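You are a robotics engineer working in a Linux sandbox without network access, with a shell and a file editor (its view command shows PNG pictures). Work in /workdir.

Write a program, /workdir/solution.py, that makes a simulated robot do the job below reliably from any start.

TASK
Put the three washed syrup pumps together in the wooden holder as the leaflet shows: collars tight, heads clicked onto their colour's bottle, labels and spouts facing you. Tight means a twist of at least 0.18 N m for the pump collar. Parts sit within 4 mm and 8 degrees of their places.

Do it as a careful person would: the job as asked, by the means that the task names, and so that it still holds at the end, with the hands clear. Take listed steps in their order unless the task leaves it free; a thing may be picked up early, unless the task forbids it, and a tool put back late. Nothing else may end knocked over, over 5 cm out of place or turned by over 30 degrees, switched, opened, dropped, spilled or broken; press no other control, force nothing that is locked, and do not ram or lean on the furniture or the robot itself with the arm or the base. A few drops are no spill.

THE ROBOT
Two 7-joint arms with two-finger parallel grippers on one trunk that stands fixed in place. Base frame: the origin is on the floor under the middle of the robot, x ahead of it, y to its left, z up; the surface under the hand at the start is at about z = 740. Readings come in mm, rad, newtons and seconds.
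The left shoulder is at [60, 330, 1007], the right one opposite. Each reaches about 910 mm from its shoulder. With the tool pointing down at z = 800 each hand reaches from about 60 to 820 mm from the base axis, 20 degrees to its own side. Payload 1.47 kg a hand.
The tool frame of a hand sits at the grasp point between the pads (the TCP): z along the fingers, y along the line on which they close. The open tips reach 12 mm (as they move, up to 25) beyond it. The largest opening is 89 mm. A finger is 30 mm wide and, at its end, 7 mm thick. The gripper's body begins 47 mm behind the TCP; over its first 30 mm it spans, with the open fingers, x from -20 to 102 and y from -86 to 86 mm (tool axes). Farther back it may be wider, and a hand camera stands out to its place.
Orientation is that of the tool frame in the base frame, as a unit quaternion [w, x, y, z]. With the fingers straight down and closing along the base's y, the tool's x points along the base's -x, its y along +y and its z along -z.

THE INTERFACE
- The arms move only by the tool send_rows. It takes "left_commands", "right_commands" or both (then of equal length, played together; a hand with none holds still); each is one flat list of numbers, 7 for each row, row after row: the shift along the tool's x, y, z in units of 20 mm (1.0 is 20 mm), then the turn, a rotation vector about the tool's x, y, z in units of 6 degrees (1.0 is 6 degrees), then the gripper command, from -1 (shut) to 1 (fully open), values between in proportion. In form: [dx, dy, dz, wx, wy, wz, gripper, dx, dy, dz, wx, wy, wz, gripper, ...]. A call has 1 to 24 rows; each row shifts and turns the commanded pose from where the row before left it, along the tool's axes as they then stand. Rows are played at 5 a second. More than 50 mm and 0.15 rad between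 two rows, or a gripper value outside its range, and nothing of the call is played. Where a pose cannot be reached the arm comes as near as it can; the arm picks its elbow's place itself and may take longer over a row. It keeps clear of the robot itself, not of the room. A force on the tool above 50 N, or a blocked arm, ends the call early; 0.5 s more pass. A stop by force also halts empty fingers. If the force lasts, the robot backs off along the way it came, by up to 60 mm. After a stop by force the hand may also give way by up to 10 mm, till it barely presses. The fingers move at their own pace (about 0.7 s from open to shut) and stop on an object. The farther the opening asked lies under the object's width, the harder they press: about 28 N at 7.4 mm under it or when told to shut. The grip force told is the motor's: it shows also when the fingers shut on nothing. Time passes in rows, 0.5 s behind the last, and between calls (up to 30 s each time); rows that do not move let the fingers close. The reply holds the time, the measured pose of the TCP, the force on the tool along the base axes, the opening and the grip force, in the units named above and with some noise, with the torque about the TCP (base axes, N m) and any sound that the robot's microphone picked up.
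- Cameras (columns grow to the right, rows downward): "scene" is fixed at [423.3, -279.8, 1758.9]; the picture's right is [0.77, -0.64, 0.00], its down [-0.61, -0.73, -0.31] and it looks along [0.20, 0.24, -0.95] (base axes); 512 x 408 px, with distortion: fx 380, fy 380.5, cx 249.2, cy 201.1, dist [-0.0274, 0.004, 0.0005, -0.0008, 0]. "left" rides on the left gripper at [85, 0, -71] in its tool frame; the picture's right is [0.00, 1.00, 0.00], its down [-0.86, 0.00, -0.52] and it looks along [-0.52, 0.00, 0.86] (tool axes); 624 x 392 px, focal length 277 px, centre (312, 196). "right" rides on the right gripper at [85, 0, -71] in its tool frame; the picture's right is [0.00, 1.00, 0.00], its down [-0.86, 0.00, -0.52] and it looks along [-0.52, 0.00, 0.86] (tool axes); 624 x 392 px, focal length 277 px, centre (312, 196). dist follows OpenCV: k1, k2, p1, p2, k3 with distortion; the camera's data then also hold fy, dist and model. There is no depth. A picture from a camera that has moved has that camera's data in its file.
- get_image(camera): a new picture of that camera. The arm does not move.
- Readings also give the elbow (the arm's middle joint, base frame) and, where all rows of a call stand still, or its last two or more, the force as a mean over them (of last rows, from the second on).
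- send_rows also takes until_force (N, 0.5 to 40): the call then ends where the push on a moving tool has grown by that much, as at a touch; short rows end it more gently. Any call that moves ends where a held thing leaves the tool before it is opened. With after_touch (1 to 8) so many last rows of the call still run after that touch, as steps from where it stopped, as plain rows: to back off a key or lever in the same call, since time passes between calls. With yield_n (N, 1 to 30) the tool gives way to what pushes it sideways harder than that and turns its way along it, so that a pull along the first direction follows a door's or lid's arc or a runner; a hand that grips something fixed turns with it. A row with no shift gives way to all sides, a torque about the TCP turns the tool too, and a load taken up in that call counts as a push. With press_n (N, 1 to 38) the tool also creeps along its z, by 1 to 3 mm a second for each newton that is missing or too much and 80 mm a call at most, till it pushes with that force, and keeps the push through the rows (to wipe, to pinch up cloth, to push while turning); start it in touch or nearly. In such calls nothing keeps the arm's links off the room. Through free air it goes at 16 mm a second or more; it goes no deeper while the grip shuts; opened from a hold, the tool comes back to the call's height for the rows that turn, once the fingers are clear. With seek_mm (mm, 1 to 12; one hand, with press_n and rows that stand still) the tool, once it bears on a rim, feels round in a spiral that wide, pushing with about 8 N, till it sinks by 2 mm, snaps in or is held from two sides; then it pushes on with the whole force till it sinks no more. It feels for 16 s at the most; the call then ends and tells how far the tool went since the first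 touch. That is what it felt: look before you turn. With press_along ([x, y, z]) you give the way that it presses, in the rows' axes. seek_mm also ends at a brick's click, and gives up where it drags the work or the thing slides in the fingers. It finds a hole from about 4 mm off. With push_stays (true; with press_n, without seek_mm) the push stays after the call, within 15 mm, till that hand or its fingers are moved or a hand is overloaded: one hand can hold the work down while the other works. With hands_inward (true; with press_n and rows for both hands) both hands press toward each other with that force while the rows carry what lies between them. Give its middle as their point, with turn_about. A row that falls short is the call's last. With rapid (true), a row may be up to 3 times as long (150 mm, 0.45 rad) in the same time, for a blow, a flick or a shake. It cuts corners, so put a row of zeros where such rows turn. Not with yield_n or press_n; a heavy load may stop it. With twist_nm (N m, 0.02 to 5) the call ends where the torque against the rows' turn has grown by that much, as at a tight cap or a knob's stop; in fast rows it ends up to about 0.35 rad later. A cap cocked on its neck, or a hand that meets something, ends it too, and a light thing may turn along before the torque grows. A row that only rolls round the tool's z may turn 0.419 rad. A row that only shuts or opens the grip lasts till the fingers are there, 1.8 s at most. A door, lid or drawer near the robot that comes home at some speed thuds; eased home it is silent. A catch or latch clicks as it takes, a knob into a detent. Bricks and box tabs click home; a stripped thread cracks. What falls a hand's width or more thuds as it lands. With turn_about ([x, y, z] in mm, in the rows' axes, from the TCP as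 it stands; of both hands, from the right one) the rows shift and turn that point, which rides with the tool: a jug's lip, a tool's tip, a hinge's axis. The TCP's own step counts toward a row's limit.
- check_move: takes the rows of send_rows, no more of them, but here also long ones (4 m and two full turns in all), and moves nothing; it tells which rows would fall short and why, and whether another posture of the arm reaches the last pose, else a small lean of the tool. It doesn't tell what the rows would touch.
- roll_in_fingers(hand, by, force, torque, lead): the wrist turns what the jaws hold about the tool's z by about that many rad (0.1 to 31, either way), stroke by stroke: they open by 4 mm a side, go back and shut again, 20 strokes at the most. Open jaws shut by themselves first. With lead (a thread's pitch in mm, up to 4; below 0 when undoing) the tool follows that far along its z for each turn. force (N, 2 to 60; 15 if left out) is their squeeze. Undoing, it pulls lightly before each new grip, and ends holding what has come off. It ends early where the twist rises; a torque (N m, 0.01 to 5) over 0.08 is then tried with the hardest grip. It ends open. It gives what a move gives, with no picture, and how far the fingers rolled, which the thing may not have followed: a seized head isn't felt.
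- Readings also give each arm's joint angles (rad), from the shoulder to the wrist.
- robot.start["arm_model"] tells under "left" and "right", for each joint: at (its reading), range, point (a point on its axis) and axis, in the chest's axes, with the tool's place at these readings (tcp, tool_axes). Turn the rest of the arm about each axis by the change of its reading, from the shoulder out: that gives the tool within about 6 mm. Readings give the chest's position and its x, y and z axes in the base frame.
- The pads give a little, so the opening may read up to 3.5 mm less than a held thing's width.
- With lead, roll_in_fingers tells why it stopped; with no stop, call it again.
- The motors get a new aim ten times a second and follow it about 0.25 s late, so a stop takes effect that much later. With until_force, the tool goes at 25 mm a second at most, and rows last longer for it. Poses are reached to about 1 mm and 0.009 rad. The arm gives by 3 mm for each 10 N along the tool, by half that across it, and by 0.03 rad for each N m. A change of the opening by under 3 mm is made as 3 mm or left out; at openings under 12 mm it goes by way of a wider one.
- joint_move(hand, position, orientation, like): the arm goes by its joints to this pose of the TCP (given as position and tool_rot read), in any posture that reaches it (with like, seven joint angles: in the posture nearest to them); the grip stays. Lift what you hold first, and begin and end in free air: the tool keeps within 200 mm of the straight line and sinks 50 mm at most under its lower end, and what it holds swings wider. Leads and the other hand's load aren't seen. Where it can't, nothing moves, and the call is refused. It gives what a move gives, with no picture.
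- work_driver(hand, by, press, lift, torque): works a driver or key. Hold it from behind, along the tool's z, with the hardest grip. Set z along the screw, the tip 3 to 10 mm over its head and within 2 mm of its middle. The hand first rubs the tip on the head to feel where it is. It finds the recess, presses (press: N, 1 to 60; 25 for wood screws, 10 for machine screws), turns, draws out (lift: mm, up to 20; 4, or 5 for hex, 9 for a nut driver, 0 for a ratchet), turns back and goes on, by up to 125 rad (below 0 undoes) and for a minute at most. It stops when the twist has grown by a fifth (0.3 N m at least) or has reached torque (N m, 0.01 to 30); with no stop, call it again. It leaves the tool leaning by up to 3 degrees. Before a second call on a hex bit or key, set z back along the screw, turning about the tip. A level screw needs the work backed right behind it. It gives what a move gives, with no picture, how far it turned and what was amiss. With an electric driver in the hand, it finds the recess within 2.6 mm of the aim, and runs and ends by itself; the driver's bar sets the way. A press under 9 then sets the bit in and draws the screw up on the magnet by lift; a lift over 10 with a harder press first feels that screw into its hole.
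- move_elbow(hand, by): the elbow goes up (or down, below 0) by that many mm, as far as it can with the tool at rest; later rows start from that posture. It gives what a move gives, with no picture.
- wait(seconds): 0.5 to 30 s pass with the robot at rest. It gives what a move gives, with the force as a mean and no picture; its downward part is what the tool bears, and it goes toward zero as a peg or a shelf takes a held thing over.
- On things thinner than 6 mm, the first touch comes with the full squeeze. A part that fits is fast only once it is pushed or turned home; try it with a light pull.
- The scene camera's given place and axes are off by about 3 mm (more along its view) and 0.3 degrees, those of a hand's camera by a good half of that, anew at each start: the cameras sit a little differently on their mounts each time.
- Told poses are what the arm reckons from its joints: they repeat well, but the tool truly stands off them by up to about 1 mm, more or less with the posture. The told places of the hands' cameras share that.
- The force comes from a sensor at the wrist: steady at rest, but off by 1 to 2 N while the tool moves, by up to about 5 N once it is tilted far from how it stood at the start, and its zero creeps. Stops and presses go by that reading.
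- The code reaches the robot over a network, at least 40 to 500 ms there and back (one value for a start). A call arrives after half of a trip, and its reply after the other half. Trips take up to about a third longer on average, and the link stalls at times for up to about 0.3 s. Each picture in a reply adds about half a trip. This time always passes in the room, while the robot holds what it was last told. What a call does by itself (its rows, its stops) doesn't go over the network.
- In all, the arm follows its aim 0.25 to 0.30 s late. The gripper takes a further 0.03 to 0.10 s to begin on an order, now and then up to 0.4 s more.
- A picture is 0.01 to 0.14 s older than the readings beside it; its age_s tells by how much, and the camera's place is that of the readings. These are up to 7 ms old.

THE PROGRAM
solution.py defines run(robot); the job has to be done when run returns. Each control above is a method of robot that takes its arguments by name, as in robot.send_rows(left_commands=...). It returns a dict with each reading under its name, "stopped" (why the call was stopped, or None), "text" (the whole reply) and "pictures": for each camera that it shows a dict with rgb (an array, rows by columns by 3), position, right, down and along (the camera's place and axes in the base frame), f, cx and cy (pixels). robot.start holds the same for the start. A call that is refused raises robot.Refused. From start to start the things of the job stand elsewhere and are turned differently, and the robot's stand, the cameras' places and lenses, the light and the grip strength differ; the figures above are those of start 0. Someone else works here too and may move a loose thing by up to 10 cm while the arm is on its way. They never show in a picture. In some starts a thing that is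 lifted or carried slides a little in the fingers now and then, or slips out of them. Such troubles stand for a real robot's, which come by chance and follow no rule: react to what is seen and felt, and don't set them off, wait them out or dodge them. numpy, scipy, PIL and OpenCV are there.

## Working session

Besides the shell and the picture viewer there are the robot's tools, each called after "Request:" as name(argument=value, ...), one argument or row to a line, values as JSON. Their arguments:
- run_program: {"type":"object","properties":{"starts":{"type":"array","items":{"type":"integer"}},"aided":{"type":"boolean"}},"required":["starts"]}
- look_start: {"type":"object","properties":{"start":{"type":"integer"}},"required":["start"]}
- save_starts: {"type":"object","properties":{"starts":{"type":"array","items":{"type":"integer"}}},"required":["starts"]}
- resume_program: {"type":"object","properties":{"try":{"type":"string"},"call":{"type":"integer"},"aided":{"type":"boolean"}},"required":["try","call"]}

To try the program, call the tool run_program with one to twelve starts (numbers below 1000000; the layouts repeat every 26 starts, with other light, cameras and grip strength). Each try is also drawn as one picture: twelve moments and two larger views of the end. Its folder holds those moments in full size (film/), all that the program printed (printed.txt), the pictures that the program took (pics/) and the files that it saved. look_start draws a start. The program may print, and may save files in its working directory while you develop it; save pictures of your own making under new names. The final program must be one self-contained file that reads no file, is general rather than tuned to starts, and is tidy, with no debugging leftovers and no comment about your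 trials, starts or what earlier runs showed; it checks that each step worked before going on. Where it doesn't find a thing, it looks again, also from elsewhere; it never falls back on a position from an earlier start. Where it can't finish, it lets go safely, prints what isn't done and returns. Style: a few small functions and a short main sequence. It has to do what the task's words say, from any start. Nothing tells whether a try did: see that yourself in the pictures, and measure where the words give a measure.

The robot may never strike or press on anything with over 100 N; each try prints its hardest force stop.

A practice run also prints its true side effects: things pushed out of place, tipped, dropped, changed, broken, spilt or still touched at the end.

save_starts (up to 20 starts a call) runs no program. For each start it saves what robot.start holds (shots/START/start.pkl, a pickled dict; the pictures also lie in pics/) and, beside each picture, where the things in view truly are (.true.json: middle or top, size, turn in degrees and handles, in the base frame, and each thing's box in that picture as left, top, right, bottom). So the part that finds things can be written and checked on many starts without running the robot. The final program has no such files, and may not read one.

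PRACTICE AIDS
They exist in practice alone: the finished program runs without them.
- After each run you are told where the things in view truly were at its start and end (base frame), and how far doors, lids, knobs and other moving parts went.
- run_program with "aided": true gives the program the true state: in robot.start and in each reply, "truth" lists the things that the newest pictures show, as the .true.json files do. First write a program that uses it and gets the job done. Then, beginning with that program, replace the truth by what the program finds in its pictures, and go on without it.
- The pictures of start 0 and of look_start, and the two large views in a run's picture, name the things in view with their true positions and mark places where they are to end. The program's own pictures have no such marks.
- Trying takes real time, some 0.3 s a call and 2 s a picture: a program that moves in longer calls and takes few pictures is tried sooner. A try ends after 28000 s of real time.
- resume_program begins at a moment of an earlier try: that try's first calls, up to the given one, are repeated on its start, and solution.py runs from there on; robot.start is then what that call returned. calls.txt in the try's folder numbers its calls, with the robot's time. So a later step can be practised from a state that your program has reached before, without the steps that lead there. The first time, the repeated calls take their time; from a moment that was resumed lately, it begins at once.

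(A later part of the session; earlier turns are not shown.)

```bash
cd /workdir && cat src/d_hand.py src/e_view.py
```

```text
# ---------------------------------------------------------------- moving a hand

USUAL_POSTURE = [0, 0, 0, 1.8, 0, 1.3, 0]


def hub(side, yaw):
    """A place in this direction from the shoulder at which the arm can turn its tool freely."""
    return SHOULDER[side] + 400 * frame(yaw=yaw)[:3, 0]


def line(side, start, end, step=40.0):
    """Poses from start to end, a row apart. The wrist turns the way round that keeps it off its stop."""
    ends = []
    for pose in (start, end):
        yaw, lean, roll = tool_angles(pose)
        ahead = outward(side, pose[:3, 3])
        ends.append(np.array([*pose[:3, 3], ahead + wrap(yaw - ahead), lean, roll]))
    if abs(wrap(ends[1][3] - ends[0][3])) < 10:
        ends[1][3] = ends[0][3] + wrap(ends[1][3] - ends[0][3])
    change = ends[1] - ends[0]
    count = int(max(np.linalg.norm(change[:3]) / step, np.linalg.norm(change[3:]) / 8)) + 1
    return [tool_frame(p[:3], *p[3:]) for p in np.linspace(*ends, count + 1)[1:]]


class Hand:
    def __init__(self, robot, side):
        self.robot, self.side, self.reply = robot, side, robot.start
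        self.asked, self.mount_error = WIDE, np.eye(4)
        self.part = self.grip = self.origin = None

    def reading(self, name):
        return self.reply[f'{self.side}_{name}']

    @property
    def pose(self):
        pose = frame(self.reading('position'))
        pose[:3, :3] = Rotation.from_quat(np.roll(self.reading('tool_rot'), -1)).as_matrix()
        return pose

    @property
    def wound_up(self):
        return max(abs(self.reading('joint angles')[k]) for k in (0, 4)) > 2.2

    def play(self, poses, **options):
        """Goes through the poses, and tells whether it got to the last without being stopped."""
        steps = [np.linalg.inv(a) @ b for a, b in zip([self.pose] + poses, poses)]
        rows = [[*s[:3, 3] / 20, *Rotation.from_matrix(s[:3, :3]).as_rotvec(degrees=True) / 6, 2 * self.asked / WIDE - 1]
                for s in steps]
        for first in range(0, len(rows), 24):
            commands = {f'{self.side}_commands': np.ravel(rows[first:first + 24]).tolist()}
            self.reply = self.robot.send_rows(**commands, **options)
            self.follow_part()
            if self.reply['stopped']:
                return False
        return True

    def follow_part(self):
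        if self.part:
            self.part.pose = self.pose @ np.linalg.inv(self.grip.offset)
            if self.reading('opening') < self.grip.width - 5:
                part, self.part = self.part, None
                part.lost = True
                raise Trouble(f'the {part.kind} slipped out of the fingers')

    def move(self, *poses, within=3.0):
        """Goes through free air, and corrects the last pose till it is within so many mm."""
        path = [pose for start, end in zip([self.pose, *poses], poses) for pose in line(self.side, start, end)]
        for _ in range(4):
            if not self.play(path + [poses[-1]]):
                raise Trouble(f'the {self.side} hand was stopped: {self.reply["stopped"]}')
            miss = np.linalg.norm(apply(self.pose, (0, 0, 40)) - apply(poses[-1], (0, 0, 40)))
            if miss < within:
                return
            path = line(self.side, self.pose, poses[-1])
        if miss > 3:
            raise Short(f'the {self.side} hand fell short by {miss:.0f} mm')

    def feel(self, pose, force=5.0, step=3.0):
        """Goes slowly to a pose or to a touch, and tells by how many mm it stayed short of that pose."""
        way = (pose - self.pose)[:3, 3]
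        self.play(line(self.side, self.pose, pose, step), until_force=force)
        return (pose - self.pose)[:3, 3] @ way / np.linalg.norm(way)

    def stroke(self, shift):
        """Goes by a level shift while it bears on a thing, till it drops off that thing or is held up."""
        start, down = self.pose, (-self.pose[2, :3]).tolist()
        for share in np.linspace(0, 1, int(np.linalg.norm(shift) / 12) + 2):
            goal = at_height(shifted(start, share * shift), self.pose[2, 3])
            self.play(line(self.side, self.pose, goal, 4) + [goal], press_n=6, press_along=down)
            if self.pose[2, 3] < start[2, 3] - 9 or np.hypot(*self.reading('wrist_force')[:2]) > 14:
                break

    def rise(self, by):
        """Goes up; along the axis of a held part, if that leans as in a hole."""
        way = self.part.pose[:3, 2] if self.part and tilt_of(self.part.pose) < 50 else UP
        self.play(line(self.side, self.pose, shifted(self.pose, way * by), 15))

    def open_to(self, opening):
        self.asked = min(opening, WIDE)
        self.play([self.pose])

    def close_on(self, part, grip):
        """Feels its way to the grip, which stands open a little short of the part, and shuts it."""
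        self.grip, goal = grip, part.pose @ grip.offset
        if self.feel(goal, step=5) > 3:
            raise Trouble(f'the fingers met something on their way to the {part.kind}')
        self.open_to(0)
        if abs(self.reading('opening') - grip.width) > 4:
            raise Trouble(f'the fingers missed the {part.kind}')
        self.part, self.origin = part, part.pose
        part.pose = shifted(part.pose, goal[:3, 1] * (goal[:3, 1] @ (self.pose - goal)[:3, 3]))
        grip.offset = np.linalg.inv(part.pose) @ self.pose

    def let_go(self):
        self.part = None
        self.open_to(self.grip.opening)

    def roll(self, by, torque, lead):
        """Screws what stands between the fingers by so many rad or up to the torque, and tells how far."""
        self.reply = self.robot.roll_in_fingers(hand=self.side, by=by, force=15, torque=torque, lead=lead)
        self.asked = self.reading('opening')
        return abs(self.reply['fingers rolled'])

    def swing_to(self, pose, **options):
        """Goes to a pose by the joints, and tells whether the arm found a way."""
        position, orientation = pose[:3, 3].tolist(), np.roll(Rotation.from_matrix(pose[:3, :3]).as_quat(), 1).tolist()
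        try:
            self.reply = self.robot.joint_move(hand=self.side, position=position, orientation=orientation, **options)
        except self.robot.Refused:
            return False
        self.follow_part()
        return True

    def unwind(self, pose):
        """Takes the usual posture at a pose, or else nearby. A wrist that has turned over gets there with the tool swung out."""
        ahead = outward(self.side, self.pose[:3, 3])
        down, out = (tool_frame(hub(self.side, ahead) + UP * 130, ahead, lean) for lean in (0, 70))
        if not self.swing_to(pose, like=USUAL_POSTURE) and not self.swing_to(down, like=USUAL_POSTURE):
            self.swing_to(out)
            self.swing_to(out, like=USUAL_POSTURE)
            self.swing_to(down, like=USUAL_POSTURE)

    def look(self):
        picture = self.robot.get_image(camera=self.side)['pictures'][self.side]
        return View(picture, self.pose, self.reading('opening'), self.mount_error)

    def lowest(self, pose):
        """The height of the lowest point of the hand, or of what it holds, with the tool at this pose."""
        points = apply(pose, [*product((-15, 15), (-50, 50), (25,)), *product((-90, 90), (-90, 90), (-250,)), (112, 0, -60)])
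        if self.part:
            points = np.vstack([points, Thing(self.part.kind, pose @ np.linalg.inv(self.grip.offset)).corners])
        return points[:, 2].min()


# ---------------------------------------------------------------- pictures

# Each tone's span of hue, saturation and brightness, the table's brightness being 1.
TONES = {
    'red': ((-12, 8), (0.25, 1), (0.3, 9)), 'brown': ((8, 25), (0.22, 1), (0.12, 1.3)), 'wood': ((25, 38), (0.28, 1), (0.25, 9)),
    'yellow': ((38, 58), (0.3, 1), (0.35, 9)), 'green': ((100, 165), (0.17, 1), (0.25, 9)),
    'table': ((-180, 180), (0, 0.15), (0.65, 1.3)), 'grey': ((-180, 180), (0, 0.2), (0.3, 1.4)),
    'black': ((-180, 180), (0, 0.25), (0, 0.6)), 'white': ((-180, 180), (0, 0.14), (1.3, 9)),
}


def bodies_of(things):
    return [(thing.pose, solid) for thing in things for solid in SOLIDS[thing.kind]]


class View:
    """A picture from a hand's camera, with its colours told as multiples of the table's grey."""

    def __init__(self, picture, tool, opening, mount_error):
        self.focal, self.centre = picture['f'], np.array([picture['cx'], picture['cy']]) - 0.5
        self.camera = np.eye(4)
        self.camera[:3] = np.column_stack([picture[name] for name in ('right', 'down', 'along', 'position')])
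        self.camera = self.camera @ mount_error
        self.tool, self.fingers = tool, [(tool, solid) for solid in finger_solids(opening)]
        self.rgb = cv2.GaussianBlur(np.asarray(picture['rgb'], np.float32), (0, 0), 0.6)
        top = self.rgb.max(axis=2)
        greyish = (self.clear_of([]) > 0) & (np.ptp(self.rgb, axis=2) < 0.3 * top) & (top > 50)
        self.rgb /= np.median(self.rgb[greyish], axis=0)
        self.hsv = cv2.cvtColor(self.rgb, cv2.COLOR_RGB2HSV)
        self.hsv[..., 0] = wrap(self.hsv[..., 0])
        self.changes = None

    @property
    def eye(self):
        return self.camera[:3, 3]

    def project(self, points, nudge=np.eye(4)):
        back = np.linalg.inv(self.camera @ nudge).astype(points.dtype)
        local = points @ back[:3, :3].T + back[:3, 3]
        return self.centre + self.focal * local[..., :2] / np.maximum(local[..., 2:], 1)

    def shows(self, pixels, margin=3):
        return np.all(np.abs(pixels - self.centre) < self.centre - margin, axis=-1)

    def tone(self, name):
        if name == 'shaded':
            return self.shading()
        low, high = np.array(TONES[name], float).T
        return np.float32(cv2.inRange(self.hsv, low, high) > 0)

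    def shading(self):
        """Toward 1 where a thin grey thing stands out: by its shading on the grey table, or as dark on white."""
        grey, value = cv2.erode(self.tone('grey'), np.ones((3, 3))), np.ascontiguousarray(self.hsv[..., 2])
        around = cv2.GaussianBlur(value * grey, (0, 0), 6) / (cv2.GaussianBlur(grey, (0, 0), 6) + 1e-3)
        unlike = grey * np.minimum(np.abs(value / (around + 1e-3) - 1), 0.12)
        on_white = cv2.morphologyEx(self.tone('white'), cv2.MORPH_CLOSE, np.ones((25, 25))) * self.tone('grey')
        return np.clip(cv2.GaussianBlur(unlike, (0, 0), 1.5) / 0.05 - 0.3, on_white, 1)

    def compare(self, earlier, gone):
        """Notes where the picture differs from an earlier one from the same place; unknown where things are gone."""
        marks = np.array([(self.eye[0] + x, self.eye[1] + y, TABLE) for x, y in product((-150, 150), repeat=2)])
        warp = cv2.getPerspectiveTransform(np.float32(earlier.project(marks)), np.float32(self.project(marks)))
        new, old = (np.log(view.rgb.mean(axis=2) + 0.05) for view in (self, earlier))
        old = cv2.warpPerspective(old, warp, old.shape[::-1], borderMode=cv2.BORDER_REPLICATE)
        old += cv2.GaussianBlur(np.clip(new - old, -0.06, 0.06), (0, 0), 15)
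        beyond = np.maximum(new - cv2.dilate(old, np.ones((3, 3))), cv2.erode(old, np.ones((3, 3))) - new)
        changes = cv2.morphologyEx(np.clip(beyond / 0.05 - 0.3, 0, 1), cv2.MORPH_CLOSE, np.ones((3, 3)))
        self.changes = np.where(self.clear_of(gone), changes, np.float32(np.nan))

    def clear_of(self, things):
        """1 at the pixels that show neither the fingers nor these things."""
        clear = np.ones(self.rgb.shape[:2], np.float32)
        for pose, solid in self.fingers + bodies_of(things):
            cv2.fillConvexPoly(clear, cv2.convexHull(np.int32(self.project(apply(pose, solid.corners)))), 0)
        return cv2.erode(clear, np.ones((5, 5)))

    def sees(self, points, bodies):
        """Which of the points lie in the picture with nothing in front of them."""
        seen = self.shows(self.project(points))
        sight = points.mean(axis=0) - self.eye
        for pose, solid in self.fingers + bodies:
            middle = apply(pose, solid.middle) - self.eye
            aside = np.linalg.norm(middle - sight * np.clip(middle @ sight / (sight @ sight), 0, 1))
            if seen.any() and aside < solid.radius + np.linalg.norm(np.ptp(points, axis=0)) / 2:
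                back = np.linalg.inv(pose)
                seen[seen] = ~solid.hides(apply(back, points[seen]), apply(back, self.eye))
        return seen


def sample(image, pixels):
    pixels = np.float32(np.clip(pixels, -9, 9999))
    return cv2.remap(image, pixels[..., 0], pixels[..., 1], cv2.INTER_LINEAR)


# ---------------------------------------------------------------- fitting a shape to the edges in pictures

REACH = np.arange(-20, 20.25, 0.5)  # the pixels across an expected edge at which the real one is sought


def visible_edges(thing, view, bodies):
    """Points on the thing's edges as the view should show them, their directions in the picture, and their lengths."""
    eye = apply(np.linalg.inv(thing.pose), view.eye)
    lines = [solid.edges(eye) for solid in SOLIDS[thing.kind]] + [loop(mark) for mark in MARKS.get(thing.kind, [])]
    lines = apply(thing.pose, np.concatenate(lines))
    spans = np.diff(view.project(lines), axis=1)[:, 0]
    lengths = np.linalg.norm(spans, axis=1) + 1e-6
    counts = np.ceil(np.minimum(lengths, 600) / 4).astype(int)
    index = np.repeat(np.arange(len(lines)), counts)
    share = np.concatenate([(np.arange(n) + 0.5) / n for n in counts])[:, None]
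    points = lines[index, 0] * (1 - share) + lines[index, 1] * share
    seen = view.sees(points, bodies + bodies_of([thing]))
    index = index[seen]
    return points[seen], spans[index] / lengths[index, None], np.minimum(lengths / counts, 4)[index]


def edge_evidence(thing, view, bodies, pivot):
    """For each edge point: the contrast met across it, how it shifts with the thing and the camera, and its length."""
    points, along, lengths = visible_edges(thing, view, bodies)
    if len(points) < 8:
        return None
    pixels, across = view.project(points), along[:, ::-1] * [1, -1]
    scan = pixels[:, None] + REACH[:, None] * across[:, None]
    colours = sum(sample(view.rgb, scan + side * along[:, None]) for side in (-1.2, 0, 1.2)) / 3
    contrast = np.linalg.norm(np.gradient(colours, 0.5, axis=1), axis=2) * view.shows(scan, 1)
    contrast = gaussian_filter1d(contrast, 1, axis=1) / np.sqrt(colours.max(axis=2).mean(axis=1, keepdims=True) + 0.05)
    steps = [nudged(by) for by in 0.1 * np.eye(6)]
    moved = [view.project(apply(pivot @ step @ np.linalg.inv(pivot), points)) for step in steps]
    moved += [view.project(points, step) for step in steps]
    return contrast, np.einsum('kij,ij->ik', np.array(moved) - pixels, across) / 0.1, lengths


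def best_guess(contrast, shifts, lengths):
    """Tries many changes of pose, ever closer round the best, for the one that lays the most edge on contrast."""
    table, rows = np.minimum(contrast, 0.15) * lengths[:, None], np.arange(len(lengths))[:, None]
    dice, best = np.random.default_rng(0).normal(size=(400, shifts.shape[1])), np.zeros(shifts.shape[1])
    dice[0] = 0
    for scale, blur in ((1, 3), (0.5, 2), (0.25, 1)):
        tries = best + scale * dice
        columns = np.clip(np.round((shifts @ tries.T - REACH[0]) / 0.5), 0, len(REACH) - 1).astype(int)
        sums = gaussian_filter1d(table, blur, axis=1)[rows, columns].sum(axis=0)
        best = tries[np.argmax(sums * (1 - 0.01 * np.sum(tries ** 2, axis=1)))]
    return best


def nearest_edges(contrast, expected):
    """Where the clearest edge near each expected place lies, and how clear it is."""
    before, middle, after = contrast[:, :-2], contrast[:, 1:-1], contrast[:, 2:]
    peaks = np.where((middle > before) & (middle >= after), middle, 0)
    columns = np.argmax(np.sqrt(peaks) * np.exp(-((REACH[1:-1] - expected[:, None]) / 2.5) ** 2), axis=1)
    a, b, c = (side[np.arange(len(columns)), columns] for side in (before, middle, after))
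    return REACH[columns + 1] + 0.25 * (a - c) / np.minimum(a - 2 * b + c, -1e-6), b


def fit(thing, views, others, spread, pivot=None, camera_spread=np.zeros(6)):
    """Moves a thing onto its edges in the views, and scores it by the share of them that were found.

    spread tells how far it may be off along and about the axes of pivot: by default level ones through its middle.
    With camera_spread the views' camera is corrected too, and that correction is returned.
    """
    if pivot is None:
        pivot = frame(thing.middle)
    spreads, bodies = np.append(spread, camera_spread), bodies_of(others)
    start, so_far, correction, thing.score = thing.pose, np.zeros(12), np.eye(4), 0.0
    for round_ in range(3):
        evidence = [found for found in (edge_evidence(thing, view, bodies, pivot) for view in views) if found]
        if not evidence:
            break
        contrast, shifts, lengths = (np.concatenate(part) for part in zip(*evidence))
        shifts = shifts * spreads
        change = np.zeros(12) if round_ else best_guess(contrast, shifts, lengths)
        for _ in range(4):
            places, clearness = nearest_edges(contrast, shifts @ change)
            misses = places - shifts @ change
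            weights = 0.5 * lengths * np.clip(clearness / 0.06 - 0.25, 0, 1) / (1 + (misses / 0.7) ** 2) ** 2
            change = np.linalg.solve(shifts.T * weights @ shifts + np.eye(12), shifts.T * weights @ places - so_far)
        so_far += change
        thing.pose = pivot @ nudged((so_far * spreads)[:6]) @ np.linalg.inv(pivot) @ start
        thing.score = lengths @ ((np.abs(misses) < 1) & (clearness > 0.035)) / (lengths.sum() + 15)
        for view in views:
            view.camera = view.camera @ nudged((change * spreads)[6:])
        correction = correction @ nudged((change * spreads)[6:])
    return correction
```

```bash
cd /workdir && cat src/f_find.py src/f_findb.py
```

```text
# ---------------------------------------------------------------- finding things

CELL = 2.0
GRID = np.stack(np.meshgrid(np.arange(230, 960, CELL), np.arange(-760, 560, CELL), indexing='ij'), axis=-1)
# For each kind: its tone, the height at which to seek its outline, and the turn after which that outline repeats.
SIGNS = {'holder': ('wood', 35, 180), 'rack': ('white', 24, 180), 'board': ('white', 12, 180), 'bottle': ('brown', 97, 90),
         'barrel': ('white', 139, 1), 'collar': ('black', 20, 1), 'head': (None, 18, 360)}
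# The ways in which a kind may stand, other than upright on the table: the height of its origin, and its roll.
STANCES = {'barrel': [(14, 0)], 'piston': [(4, 0)], 'head': [(0, 0), (12, 0), (24, 180)]}
# How far a standing thing may be from where it is thought to be, along and about the base's axes.
SPREAD = {'bottle': (4, 4, 0.4, 0, 0, 8), 'barrel': (3, 3, 0.5, 0.5, 0.5, 0), 'piston': (2, 2, 0.4, 0.6, 0.6, 0),
          'collar': (4, 4, 0.4, 0, 0, 0), 'head': (4, 4, 1.5, 2, 2, 8),
          'holder': (4, 9, 0, 0, 0, 2), 'rack': (4, 4, 0, 0, 0, 3), 'board': (4, 4, 0, 0, 0, 3)}
RESTING_SPREAD = (3.5, 3.5, 0.3, 0.7, 0.7, 6)
CAMERA_SPREAD = (1.2, 1.2, 2.5, 0.15, 0.15, 0.15)
FOUND, CONFIRMED = 0.5, 0.38  # the scores from which a thing counts as seen: anywhere, and where it was expected


def from_above(views, masks, heights):
    """For each cell of level planes at these heights, the share of the views that show a sign there.

    Each view has two masks: where it shows the sign, and where it is clear of what could be mistaken for that.
    """
    points = np.vstack([np.dstack([GRID, np.full(GRID.shape[:2], TABLE + height)]) for height in heights]).astype(np.float32)
    shown, looks = 0, 0.3
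    for view, (sign, clear) in zip(views, masks):
        pixels = view.project(points)
        shown, looks = shown + sample(sign * clear, pixels), looks + sample(clear, pixels)
    return np.split(shown / looks, len(heights))


def stencil(kind, pose):
    """Weights that sum to 1 over a thing's outline from above, and to -1 over a band round it."""
    half = int(max(np.abs(apply(pose, solid.corners)[:, :2]).max() for solid in SOLIDS[kind]) / CELL) + 8
    inside = np.zeros((2 * half + 1, 2 * half + 1), np.uint8)
    bores = MARKS[kind] if kind == 'barrel' else []
    for points, value in [(solid.corners, 1) for solid in SOLIDS[kind]] + [(bore, 0) for bore in bores]:
        cv2.fillConvexPoly(inside, cv2.convexHull(np.int32(16 * (half + apply(pose, points)[:, 1::-1] / CELL))), value, shift=4)
    band = cv2.dilate(inside, cv2.getStructuringElement(cv2.MORPH_ELLIPSE, (11, 11))) - inside
    return np.float32(inside / inside.sum() - band / band.sum())


def likely_places(kind, shares, period):
    """The level poses at which the kind's outline matches the tone best, and how well."""
    yaws = np.arange(-period // 2, period // 2, 6 if period == 180 else 10)
    matches = np.array([cv2.filter2D(shares ** 1.5, -1, stencil(kind, frame(yaw=yaw))) for yaw in yaws])
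    best = matches.max(axis=0)
    for _ in range(5):
        cell = np.unravel_index(np.argmax(best), best.shape)
        if best[cell] > 0.15:
            yield frame((*GRID[cell], TABLE), yaws[np.argmax(matches[:, cell[0], cell[1]])]), best[cell]
        best[np.linalg.norm(GRID - GRID[cell], axis=-1) < 35] = 0


def nearest_views(views, point, count=4):
    showing = [view for view in views if view.sees(point[None], [])[0]]
    return sorted(showing, key=lambda view: np.hypot(*(view.eye - point)[:2]))[:count]


def places_to_try(kind, colour, views, known):
    if kind == 'piston':
        return [(rack.pose @ frame((x, 0, 0)), 0) for rack in known if rack.kind == 'rack' for x in (-50, 0, 50)]
    tone, height, period = SIGNS[kind]
    hiding = {kind, 'bottle', 'leaflet', 'rack' if kind == 'board' else kind, 'stand' if kind != 'barrel' else kind}
    masks = [(view.tone(tone or colour), view.clear_of(thing for thing in known if thing.kind in hiding)) for view in views]
    return likely_places(kind, from_above(views, masks, [height])[0], period)


def spout_shares(head, turns, views, others):
    """For each turn of a head about its axis, the share of its spout that would lie on its colour."""
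    points = np.array([apply(head.pose @ frame(yaw=turn), [(x, 0, 18) for x in range(20, 46, 3)]) for turn in turns])
    shown, looks = 1, 2
    for view in views:
        seen = view.sees(points.reshape(-1, 3), bodies_of(others)).reshape(points.shape[:2])
        tone = cv2.morphologyEx(view.tone(head.colour), cv2.MORPH_CLOSE, np.ones((5, 5)))
        shown, looks = shown + np.sum(seen * sample(tone, view.project(points)), axis=1), looks + seen.sum(axis=1)
    return shown / looks


def find(kind, colour, views, known):
    """The best match in the views for one more thing of this kind, or None."""
    found = []
    for place, match in places_to_try(kind, colour, views, known):
        for lift, roll in STANCES.get(kind, [(0, 0)]):
            thing = Thing(kind, place @ frame((0, 0, lift), roll=roll), colour)
            near = nearest_views(views, thing.middle)
            fit(thing, near, known, SPREAD[kind])
            if kind == 'head' and near:
                turns = np.arange(0, 360, 4)
                thing.pose = thing.pose @ frame(yaw=turns[np.argmax(spout_shares(thing, turns, near, known))])
                fit(thing, near, known, SPREAD[kind])
            if thing.score > FOUND and all(gap(other.pose, thing.pose) > 20 for other in known if other.kind == kind):
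                found.append((thing.score + match, thing))
        if any(thing.score > 0.8 for _, thing in found):
            break
    return max(found, key=lambda pair: pair[0])[1] if found else None


def has_gone(thing, view, others):
    """Whether the view shows bare table where a thing should be."""
    solid = max(SOLIDS[thing.kind], key=lambda solid: np.ptp(solid.corners[:, 1]))
    points = apply(thing.pose, (solid.corners + solid.middle) / 2)
    return view.sees(points, bodies_of(others)).all() and sample(view.tone('table'), view.project(points[None])).mean() > 0.9


def read_label(bottle, views, others):
    """Where a view shows the label's coloured band, notes its colour and turns the bottle's frame toward it."""
    band, best = np.array([(24.5, y, z) for y in range(-12, 13, 4) for z in range(75, 88, 3)]), 0.1
    for face, view in product([bottle.pose @ frame(yaw=yaw) for yaw in (0, 90, 180, 270)], views):
        points = apply(face, band)
        sight = view.eye - points.mean(axis=0)
        squareness = face[:3, 0] @ sight / np.linalg.norm(sight)
        if squareness > best and view.sees(points, bodies_of(others)).all():
            for colour in COLOURS:
                if sample(view.tone(colour), view.project(points[None])).mean() > 0.7:
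                    best, bottle.colour, bottle.pose = squareness, colour, face


def stand_under(barrels):
    ends = max(product(barrels, barrels), key=lambda pair: gap(pair[0].pose, pair[1].pose))
    first, last = (barrel.pose[:3, 3] for barrel in ends)
    return Thing('stand', at_height(frame((first + last) / 2, np.degrees(np.arctan2(*(last - first)[1::-1]))), TABLE))


# ---------------------------------------------------------------- finding a part that lies anyhow

# For each kind: its tone, and what else shows that tone.
LIKENESS = {'bottle': ('brown', ()), 'barrel': ('white', ('stand', 'rack', 'board')), 'piston': ('shaded', ('barrel', 'collar', 'stand')),
            'collar': ('black', ()), 'head': (None, ('bottle',))}
UNSEEN = 0.3  # how far a hidden pixel counts as showing what is sought
LIKELY, SURE = 0.38, 0.5  # merits of a match, which is its edge score times the root of its cover


def signs(kind, colour, view, known):
    """Where a view shows signs of such a part, and where it is clear of the things that could be mistaken for it."""
    tone, alike = LIKENESS[kind]
    sign, clear = view.tone(tone or colour), view.clear_of(thing for thing in known if thing.kind in (kind, 'leaflet', *alike))
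    if kind in TOP_HEAVY and view.changes is not None:
        sign = np.maximum(np.where(np.isnan(view.changes), sign * clear, view.changes), UNSEEN * (1 - view.clear_of(known)))
        clear = view.clear_of(thing for thing in known if thing.kind in ('leaflet', *TOP_HEAVY))
    return sign, clear


def toned_places(kind, colour, views, known, near):
    """Guesses at a part's place, where the views agree that they show its tone; those near a given point come first."""
    heights, masks = (6, 14, 25, 38, 52, 70, 135, 170), [signs(kind, colour, view, known) for view in views]
    shares = np.array([cv2.GaussianBlur(shares ** 2, (0, 0), 2) for shares in from_above(views, masks, heights)])
    best = shares.max(axis=0) / (1 + np.sum((GRID - near[:2]) ** 2, axis=-1) / 300 ** 2)
    for _ in range(12):
        cell = np.unravel_index(np.argmax(best), best.shape)
        middle = np.array([*GRID[cell], TABLE + heights[np.argmax(shares[:, cell[0], cell[1]])]])
        if best[cell] > 0.1 and room_at(middle[None], known) < 70:
            yield Thing(kind, frame(middle - UP * HEIGHT[kind] / 2), colour)
        best[np.linalg.norm(GRID - GRID[cell], axis=-1) < 40] = 0


class Cover:
    """Tells how much of a part's body would lie on its tone in some views."""

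    def __init__(self, part, views, known):
        self.telling = [view for view in views if part.kind in TOP_HEAVY and view.changes is not None] or views
        masks = [signs(part.kind, part.colour, view, known) for view in self.telling]
        masks = [np.where(clear, sign, np.float32(UNSEEN)) for sign, clear in masks]
        self.masks = [0.7 * cv2.GaussianBlur(mask, (0, 0), 1) + 0.3 * cv2.GaussianBlur(mask, (0, 0), 8) for mask in masks]
        self.part, self.views, self.dice = part, views, np.random.default_rng(0)
        solids = SOLIDS[part.kind]
        low, high = np.hstack([0.85 * solid.ends[:, self.dice.integers(36, size=48 // len(solids))]
                               + 0.15 * solid.ends.mean(axis=1, keepdims=True) for solid in solids])
        self.body = low + self.dice.random((len(low), 1)) * (high - low)
        solid = [t for t in known if t.kind in ('holder', 'bottle') and part.kind != 'bottle' and gap(t.pose, part.pose) < 220]
        self.blocks, self.bores = np.float32(blocks_of(solid)), [t.pose[:2, 3] for t in solid if t.kind == 'bottle']

    def sunk(self, points):
        """Which of the points lie deep in the holder or in a bottle, and not under that bottle's mouth."""
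        inside = distances(points.reshape(-1, 3), self.blocks).min(axis=1, initial=0).reshape(points.shape[:2]) < -3
        for bore in self.bores:
            inside &= np.linalg.norm(points[..., :2] - bore, axis=2) > 13
        return inside

    def of(self, points):
        points = np.float32(points)
        shown = np.mean([sample(mask, view.project(points)) for view, mask in zip(self.telling, self.masks)], axis=(0, 2))
        return shown * np.exp(-5 * self.sunk(points).mean(axis=1))

    def best_poses(self, count=200):
        """Where random walks toward more cover end, the best first. They begin at the part's middle, turned anyhow."""
        half = UP * HEIGHT[self.part.kind] / 2
        turns, middles = Rotation.random(count, self.dice).as_matrix(), np.tile(self.part.middle, (count, 1))
        covers = np.zeros(count)
        for scale in np.geomspace(1, 0.05, 140):
            turn = Rotation.from_rotvec(self.dice.normal(0, 0.4 * scale, (count, 3))).as_matrix() @ turns
            middle, points = middles + self.dice.normal(0, 9 * scale, (count, 3)), (self.body - half) @ turn.transpose(0, 2, 1)
            middle[:, 2] = np.maximum(middle[:, 2], TABLE + 1 - points[..., 2].min(axis=1))
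            cover = self.of(points + middle[:, None])
            better = cover > covers
            turns[better], middles[better], covers[better] = turn[better], middle[better], cover[better]
        return [nudged((*middles[k], *Rotation.from_matrix(turns[k]).as_rotvec(degrees=True))) @ frame(-half)
                for k in np.argsort(-covers)]


def differ(kind, pose, other):
    marks = [(0, 0, 0), (0, 0, HEIGHT[kind])] + [(40, 0, 18)] * (kind == 'head')
    return np.linalg.norm(apply(pose, marks) - apply(other, marks), axis=1).max() > 10


def end_for_end(kind, pose):
    return pose @ frame(UP * HEIGHT[kind], roll=180)


def settle(thing):
    """Puts a part that seems to touch the table right on it."""
    if thing.corners[:, 2].min() < TABLE + 3 and thing.kind in HEIGHT:
        if is_upright(thing.pose) and thing.kind not in TOP_HEAVY:
            thing.pose = frame((*thing.middle[:2], TABLE), yaw_of(thing.pose))
        elif not is_upright(thing.pose):
            thing.pose = shifted(thing.pose, UP * (TABLE - thing.corners[:, 2].min()))


def at_rest(part):
    """The nearest pose in which a part can rest on the table: that with the lowest middle."""
    planes = ConvexHull(part.corners - part.middle).equations
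    slants = np.degrees(np.arccos(np.clip(-planes[:, 2], -1, 1)))
    *normal, depth = planes[np.argmin(0.02 * slants + 99 * (slants > 20) - planes[:, 3])]
    turn = Rotation.align_vectors(-UP, normal)[0].as_rotvec(degrees=True)
    return nudged((*part.middle[:2], TABLE - depth, *turn)) @ shifted(part.pose, -part.middle)


def match_from(pose, resting, cover, known):
    """The merit and the match to which a fit leads from a pose, with the part resting on the table or free."""
    thing = Thing(cover.part.kind, pose, cover.part.colour)
    if resting:
        thing.pose = at_rest(thing)
    for _ in range(2):
        fit(thing, cover.views, known, RESTING_SPREAD if resting else (3, 3, 3, 6, 6, 6))
    if any(np.linalg.norm(other.middle - thing.middle) < 12 for other in known if other.kind == thing.kind):
        return 0, thing
    sunk = room_at(thing.middle[None], [other for other in known if other.kind != 'stand']) < 0
    unreal = sunk or thing.corners[:, 2].min() < TABLE - 3 or room_at(thing.corners, known) > 10
    return thing.score * cover.of(apply(thing.pose, cover.body)[None])[0] ** 0.5 + (-0.12 if unreal else 0.03 * resting), thing


def match_near(guess, views, known, thorough=False):
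    """The best match in the views for a part that lies anyhow near a guess, with its merit."""
    cover, poses, matches = Cover(guess, views, known), [], []
    for pose in [guess.pose] + cover.best_poses():
        if len(poses) < (12 if thorough else 8) and all(differ(guess.kind, pose, other) for other in poses):
            poses += [pose, end_for_end(guess.kind, pose)]
    for _ in range(1 + thorough):
        matches += [match_from(pose, resting, cover, known) for pose in poses for resting in (False, True)
                    if not resting or Thing(guess.kind, pose).corners[:, 2].min() < TABLE + 8]
        merit, best = max(matches, key=lambda match: match[0])
        poses = [shifted(best.pose, 6 * frame(yaw=yaw)[:3, 0]) for yaw in range(0, 360, 60)] + [end_for_end(best.kind, best.pose)]
    return merit, best


def viewpoints(part, others):
    """A hand, and poses from which it sees a part close by and from several sides."""
    side, site, poses = min(SHOULDER, key=lambda side: np.linalg.norm(SHOULDER[side] - part.middle)), Site(part, others), []
    for quarter in outward(side, part.middle) + np.array([-120, -40, 40, 120]):
        choices = []
        for turn, lean, distance in product((0, -25, 25), (0, 20, 40, 55), (170, 210, 260, 310)):
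            pose = tool_frame((0, 0, 0), quarter + turn, lean)
            pose = shifted(pose, part.middle - apply(pose, np.array([85, 0, -71]) + distance * np.array([-0.52, 0, 0.86])))
            if distance > 1.8 * HEIGHT[part.kind]:
                choices.append((2 * site.awkwardness(side, pose, WIDE) + distance / 5 + lean / 3 + abs(turn) / 10, pose))
        poses += [pose for cost, pose in sorted(choices, key=lambda choice: choice[0])[:1] if cost < np.inf]
    return side, poses
```

```bash
cd /workdir && cat src/g_bench.py
```

```text
# ---------------------------------------------------------------- the table and what stands on it

PARK = {'left': tool_frame((300, 500, 1080), 35), 'right': tool_frame((300, -500, 1080), -35)}
MEETING = np.array([430, 0, TABLE])  # over this place a part passes from hand to hand
LOOKOUTS = {'left': [(400, 290), (560, 350), (700, 290), (700, 50), (560, 110), (400, 50)],
            'right': [(400, -440), (560, -500), (700, -440), (700, -190), (560, -250), (400, -190)]}
INVENTORY = [(kind, None, 3 if kind in HEIGHT else 1) for kind in ('barrel', 'bottle', 'rack', 'board', 'piston', 'collar')]
INVENTORY += [('head', colour, 1) for colour in COLOURS]


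class Bench:
    """What is known of the things on the table, and the hands that work there."""

    def __init__(self, robot):
        self.hands = {side: Hand(robot, side) for side in SHOULDER}
        self.left, self.right = self.hands.values()
        self.things, self.holder, self.last_seen = [], None, {}
        self.pumps = {colour: [] for colour in COLOURS}
        self.shifts, self.earlier = cycle([(-45, 60, 25), (-45, -60, -25)]), []

    def others(self, thing):
        return [other for other in self.things if other is not thing]

    def fitted(self):
        return [part for pump in self.pumps.values() for part in pump]

    def loose(self, *kinds):
        return [thing for thing in self.things if thing.kind in kinds and thing not in self.fitted()]

    def missing(self):
        return [(kind, colour) for kind, colour, count in INVENTORY
                for _ in range(count - sum(t.kind == kind and colour in (None, t.colour) for t in self.things))]

    def seat(self, kind, colour):
        """Where a part belongs, with its label or spout toward the robot."""
        pocket = self.holder.pose @ frame((0, POCKET_PITCH * (1 - COLOURS.index(colour)), 0), yaw=180)
        return at_height(pocket, SEAT[kind])

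    def open_seats(self, kind):
        return {colour: self.seat(kind, colour) for colour, pump in self.pumps.items() if len(pump) == KINDS.index(kind)}

    # ------------------------------------------------------------ getting about

    def travel(self, hand, goal):
        """Brings a hand over a pose, high enough to pass over everything, with the other hand out of its way."""
        for other in self.hands.values():
            if other is not hand and gap(other.pose, PARK[other.side]) > 30:
                self.cross(other, PARK[other.side])
        self.cross(hand, goal)

    def lifted(self, hand, pose):
        """The pose, raised as far as is needed to pass over everything."""
        top = travel_height([thing for thing in self.things if thing not in (self.left.part, self.right.part)])
        return shifted(pose, UP * max(0, top - hand.lowest(pose)))

    def way(self, hand, end):
        """Poses that lead a hand up and over everything to the end; by way of its hub where it lacks the reach."""
        start = self.lifted(hand, hand.pose)
        via = hub(hand.side, outward(hand.side, start[:3, 3] / 2 + end[:3, 3] / 2))
        direct = min(reach_left(hand.side, pose) for pose in line(hand.side, start, end)) >= -1
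        stops = [start] + [shifted(pose, (via - pose[:3, 3]) * [1, 1, 0]) for pose in (start, end) if not direct] + [end]
        return [start] + [self.lifted(hand, pose) for a, b in zip(stops, stops[1:]) for pose in line(hand.side, a, b)]

    def cross(self, hand, goal):
        end = self.lifted(hand, goal)
        with suppress(Short):
            hand.move(*self.way(hand, end))
            if not hand.wound_up:
                return
        inward = hub(hand.side, outward(hand.side, end[:3, 3])) - end[:3, 3]
        hand.play(line(hand.side, hand.pose, shifted(hand.pose, 70 * UP)))
        hand.unwind(shifted(end, 70 * UP + inward * [0.2, 0.2, 0]))
        hand.move(*self.way(hand, end))

    # ------------------------------------------------------------ looking

    def look_over(self, dx=0, dy=0, yaw=0):
        """Views of the whole table."""
        views = []
        for side, hand in self.hands.items():
            hand.asked = WIDE
            for x, y in LOOKOUTS[side]:
                self.travel(hand, tool_frame((x + dx, y + dy, 1000), yaw, 31))
                views.append(hand.look())
        return views

    def remember(self):
        """Keeps views of the table as it is, against which a thin part that falls will stand out."""
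        thin = [Thing(part.kind, part.pose) for part in self.loose(*TOP_HEAVY)]
        self.earlier = [(view, thin) for view in self.look_over()]

    def calibrate(self, views):
        """Finds the empty holder, and corrects by it both cameras and the views that they took."""
        if not (holder := find('holder', None, views, [])):
            raise Trouble('the holder is not to be seen')
        self.things, close = [holder, Thing('leaflet', holder.pose @ frame((255, 0, 0)))], []
        for yaw in (-100, 0, 90, 170):
            self.travel(self.right, tool_frame(holder.pose[:3, 3], yaw))
            close.append(self.right.look())
        self.right.mount_error = fit(holder, close, [], (2, 3, 0, 0, 0, 0.5), camera_spread=CAMERA_SPREAD)
        left = views[:len(LOOKOUTS['left'])]
        for view in views[len(left):]:
            view.camera = view.camera @ self.right.mount_error
        self.left.mount_error = fit(holder, left, [], np.zeros(6), camera_spread=CAMERA_SPREAD)
        self.holder = holder
        return close

    def seek(self, views, fallen):
        """Adds the missing things that the views show. Those of the fallen kinds may lie anyhow."""
        for kind, colour in self.missing():
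            if kind not in self.last_seen and (thing := find(kind, colour, views, self.things)):
                self.things.append(thing)
            if len(self.loose('barrel')) == 3 and not self.loose('stand') and not self.last_seen:
                self.things.append(stand_under(self.loose('barrel')))
        for kind, colour in self.missing():
            if kind in fallen:
                self.search(kind, colour, views)

    def search(self, kind, colour, views):
        """Seeks a part that may lie anyhow, by a close look wherever the views hint at it."""
        near = self.last_seen.get(kind, self.holder.pose[:3, 3])
        guesses = [find(kind, colour, views, self.things), *toned_places(kind, colour, views, self.things, near)]
        guesses += [Thing(kind, seat, colour) for seat in self.open_seats(kind).values()]
        hints = [match_near(guess, seen, self.things) for guess in filter(None, guesses) if (seen := nearest_views(views, guess.middle, 5))]
        examined = []
        for _, hint in sorted(hints, key=lambda hint: -hint[0]):
            if len(examined) < 4 and all(np.linalg.norm(hint.middle - other.middle) > 25 and merit < SURE for merit, other in examined):
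                examined.append((self.examine(hint, nearest_views(views, hint.middle, 3)), hint))
        merit, part = max(examined, key=lambda match: match[0], default=(0, None))
        if merit > LIKELY:
            self.things.append(part)

    def examine(self, part, views=()):
        """Looks at a part from all round to learn how it lies, and tells the merit of that match."""
        others, views = self.others(part), list(views)
        side, poses = viewpoints(part, others)
        hand = self.hands[side]
        for pose in poses:
            hand.asked = WIDE
            self.travel(hand, pose)
            hand.feel(pose, step=10)
            views.append(hand.look())
        merit, match = match_near(part, views, others, thorough=True) if views else (0, part)
        part.pose, part.colour, part.score = match.pose, part.colour if part.kind == 'head' else None, match.score
        settle(part)
        if part.kind == 'bottle':
            read_label(part, views, others)
        return merit

    def find_again(self, part):
        if self.examine(part) < LIKELY:
            part.lost = True
            raise Trouble(f'the {part.kind} is not where it was put')

    def survey(self):
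        """Looks over the table, forgets what is no longer in its place, and seeks all that is missing."""
        views = self.look_over()
        for view, earlier in zip(views, self.earlier):
            view.compare(*earlier)
        close = [] if self.holder else self.calibrate(views)
        for thing in self.loose('rack', 'board', *HEIGHT):
            if thing.lost or not self.confirm(thing, nearest_views(views, thing.middle)):
                self.things.remove(thing)
                self.last_seen.update({thing.kind: thing.middle} if thing.kind in HEIGHT else {})
        self.seek(views, self.last_seen)
        if self.missing():
            views += self.look_over(*next(self.shifts))
            self.seek(views, HEIGHT)
        for bottle in self.loose('bottle'):
            read_label(bottle, views + close, self.others(bottle))

    def confirm(self, thing, views, spread=None):
        """Tells whether the views show a thing about where it is thought to be, and corrects its pose by them."""
        seen, upright = Thing(thing.kind, thing.pose, thing.colour), is_upright(thing.pose)
        fit(seen, views, self.others(thing), spread or (SPREAD[thing.kind] if upright else RESTING_SPREAD))
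        if not upright:
            settle(seen)
        if seen.score < CONFIRMED or (thing.kind == 'head' and spout_shares(seen, [0], views, self.others(thing))[0] < 0.3):
            return False
        thing.pose = seen.pose
        return True

    def see_again(self, thing, views, spread=None):
        if not self.confirm(thing, views, spread):
            thing.lost = True
            raise Trouble(f'the {thing.kind} is not where it was')

    def check_around(self, view):
        for thing in self.loose('bottle', 'collar', 'head'):
            if gap(thing.pose, view.camera) < 300 and has_gone(thing, view, self.others(thing)):
                raise Trouble(f'a {thing.kind} has been moved')

    def see_held(self, hand, view, doubt=1):
        """Corrects the grip by how the held part shows, since it may have slid or swung in the fingers."""
        part, level = hand.part, frame(apply(hand.pose, (0, 0, 12)), tool_angles(hand.pose)[0])
        swing = {'piston': 0.5, 'head': 2.5}.get(part.kind, 1)
        seen = Thing(part.kind, part.pose, part.colour)
        fit(seen, [view], [], (0.5 * doubt, 0.3, 5, 0.3, swing * doubt, 3 if part.kind == 'head' else 0.3), pivot=level)
        if seen.score > FOUND:
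            part.pose, hand.grip.offset = seen.pose, np.linalg.inv(seen.pose) @ hand.pose

    # ------------------------------------------------------------ handling

    def take(self, part, grip):
        """Looks at a part from high up and from close by, and grips it."""
        hand = self.hands[grip.side]
        hand.asked = WIDE
        part.tried.append(grip)
        self.travel(hand, part.pose @ grip.offset)
        far = hand.look()
        self.check_around(far)
        self.see_again(part, [far])
        across = (part.pose @ grip.offset)[:3, 1]
        above = (UP - across * across[2]) * (part.corners[:, 2].max() + 10 - hand.lowest(part.pose @ grip.offset))
        hand.asked = grip.opening
        if hand.pose[2, 3] > shifted(part.pose @ grip.offset, above)[2, 3] + 15:
            hand.move(shifted(part.pose @ grip.offset, above))
            near = hand.look()
            self.see_again(part, [near])
            self.see_again(part, [far, near])
        hand.move(shifted(part.pose @ grip.offset, above), within=0.6)
        part.lost = True
        hand.close_on(part, grip)
        part.lost = False

    def lift(self, hand):
        """Lifts a gripped part, and draws it out from under the barrels' stand if it lies there."""
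        hand.rise(30)
        for stand in self.loose('stand') if tilt_of(hand.part.pose) > 50 else []:
            x, y, z = apply(np.linalg.inv(stand.pose), [hand.pose[:3, 3], *hand.part.corners]).T
            if (np.abs(x) < 90).any() and z[1:].max() < 130 and (by := 35 - np.min(y * np.sign(y[0]))) > 0:
                hand.move(shifted(hand.pose, by * np.sign(y[0]) * stand.pose[:3, 1]))

    def set_down(self, hand, pose):
        part = hand.part
        self.travel(hand, pose @ hand.grip.offset)
        self.see_held(hand, hand.look())
        hand.move(at_height(pose @ hand.grip.offset, hand.pose[2, 3]), within=0.6)
        goal, short = shifted(pose @ hand.grip.offset, UP * -4), np.inf
        while short > 10 and short - 2 > (short := hand.feel(goal, force=4, step=5)):
            pass  # a part that has swung in the fingers gives way till it lies flat
        if short > 20 and pose is not hand.origin:
            raise Trouble(f'something is in the way of the {part.kind}')
        hand.let_go()
        part.pose = at_height(part.pose, pose[2, 3])

    def drag(self, part):
        """Draws a part that can't be gripped where it lies into the open, under the tips of shut fingers."""
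        side, pose, shift = plan_dragging(part, self.others(part))
        hand, offset = self.hands[side], np.linalg.inv(part.pose) @ pose
        hand.asked = WIDE
        self.travel(hand, pose)
        self.see_again(part, [hand.look()])
        hand.open_to(0)
        hand.move(at_height(part.pose @ offset, hand.pose[2, 3]), within=0.6)
        if hand.feel(shifted(part.pose @ offset, -8 * UP), force=3, step=4) < 25:
            start = hand.pose
            hand.stroke(shift)
            part.pose = shifted(part.pose, (hand.pose - start)[:3, 3] * [1, 1, 0])
        self.find_again(part)

    def hand_over(self):
        """The left hand passes a part that it holds by the foot to the right one, which then holds it upright."""
        left, right, part = self.left, self.right, self.left.part
        grip = taking_grip(part.kind, left.grip)
        meeting = frame(MEETING, 90, tilt_of(left.grip.offset) / 2 - 90) @ frame(yaw=-heading(left.grip.offset))
        meeting = self.lifted(right, meeting @ grip.offset) @ np.linalg.inv(grip.offset)
        self.travel(left, meeting @ left.grip.offset)
        self.see_held(left, left.look(), doubt=3)
        try:
            right.asked = grip.opening
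            self.cross(right, part.pose @ grip.offset @ frame(-100 * UP))
            right.move(part.pose @ grip.offset @ frame(-45 * UP), within=0.6)
            right.close_on(part, grip)
            right.origin = frame(free_spots(self.others(part), MEETING)[0], -heading(grip.offset))
            left.let_go()
        finally:
            self.part_hands()
        self.travel(right, tool_frame(MEETING, tool_angles(right.pose)[0]))
        self.see_held(right, right.look(), doubt=3)

    def part_hands(self):
        for hand in self.hands.values():
            if not hand.part:
                hand.open_to(max(hand.asked, hand.reading('opening') + 10))
                hand.move(hand.pose @ frame(-90 * UP))

    def free_hands(self):
        """Puts back what a hand still holds, or else opens it where it is."""
        for hand in self.hands.values():
            if hand.part:
                self.set_down(hand, hand.origin)
            elif hand.grip and hand.asked < hand.grip.opening:
                hand.let_go()
```

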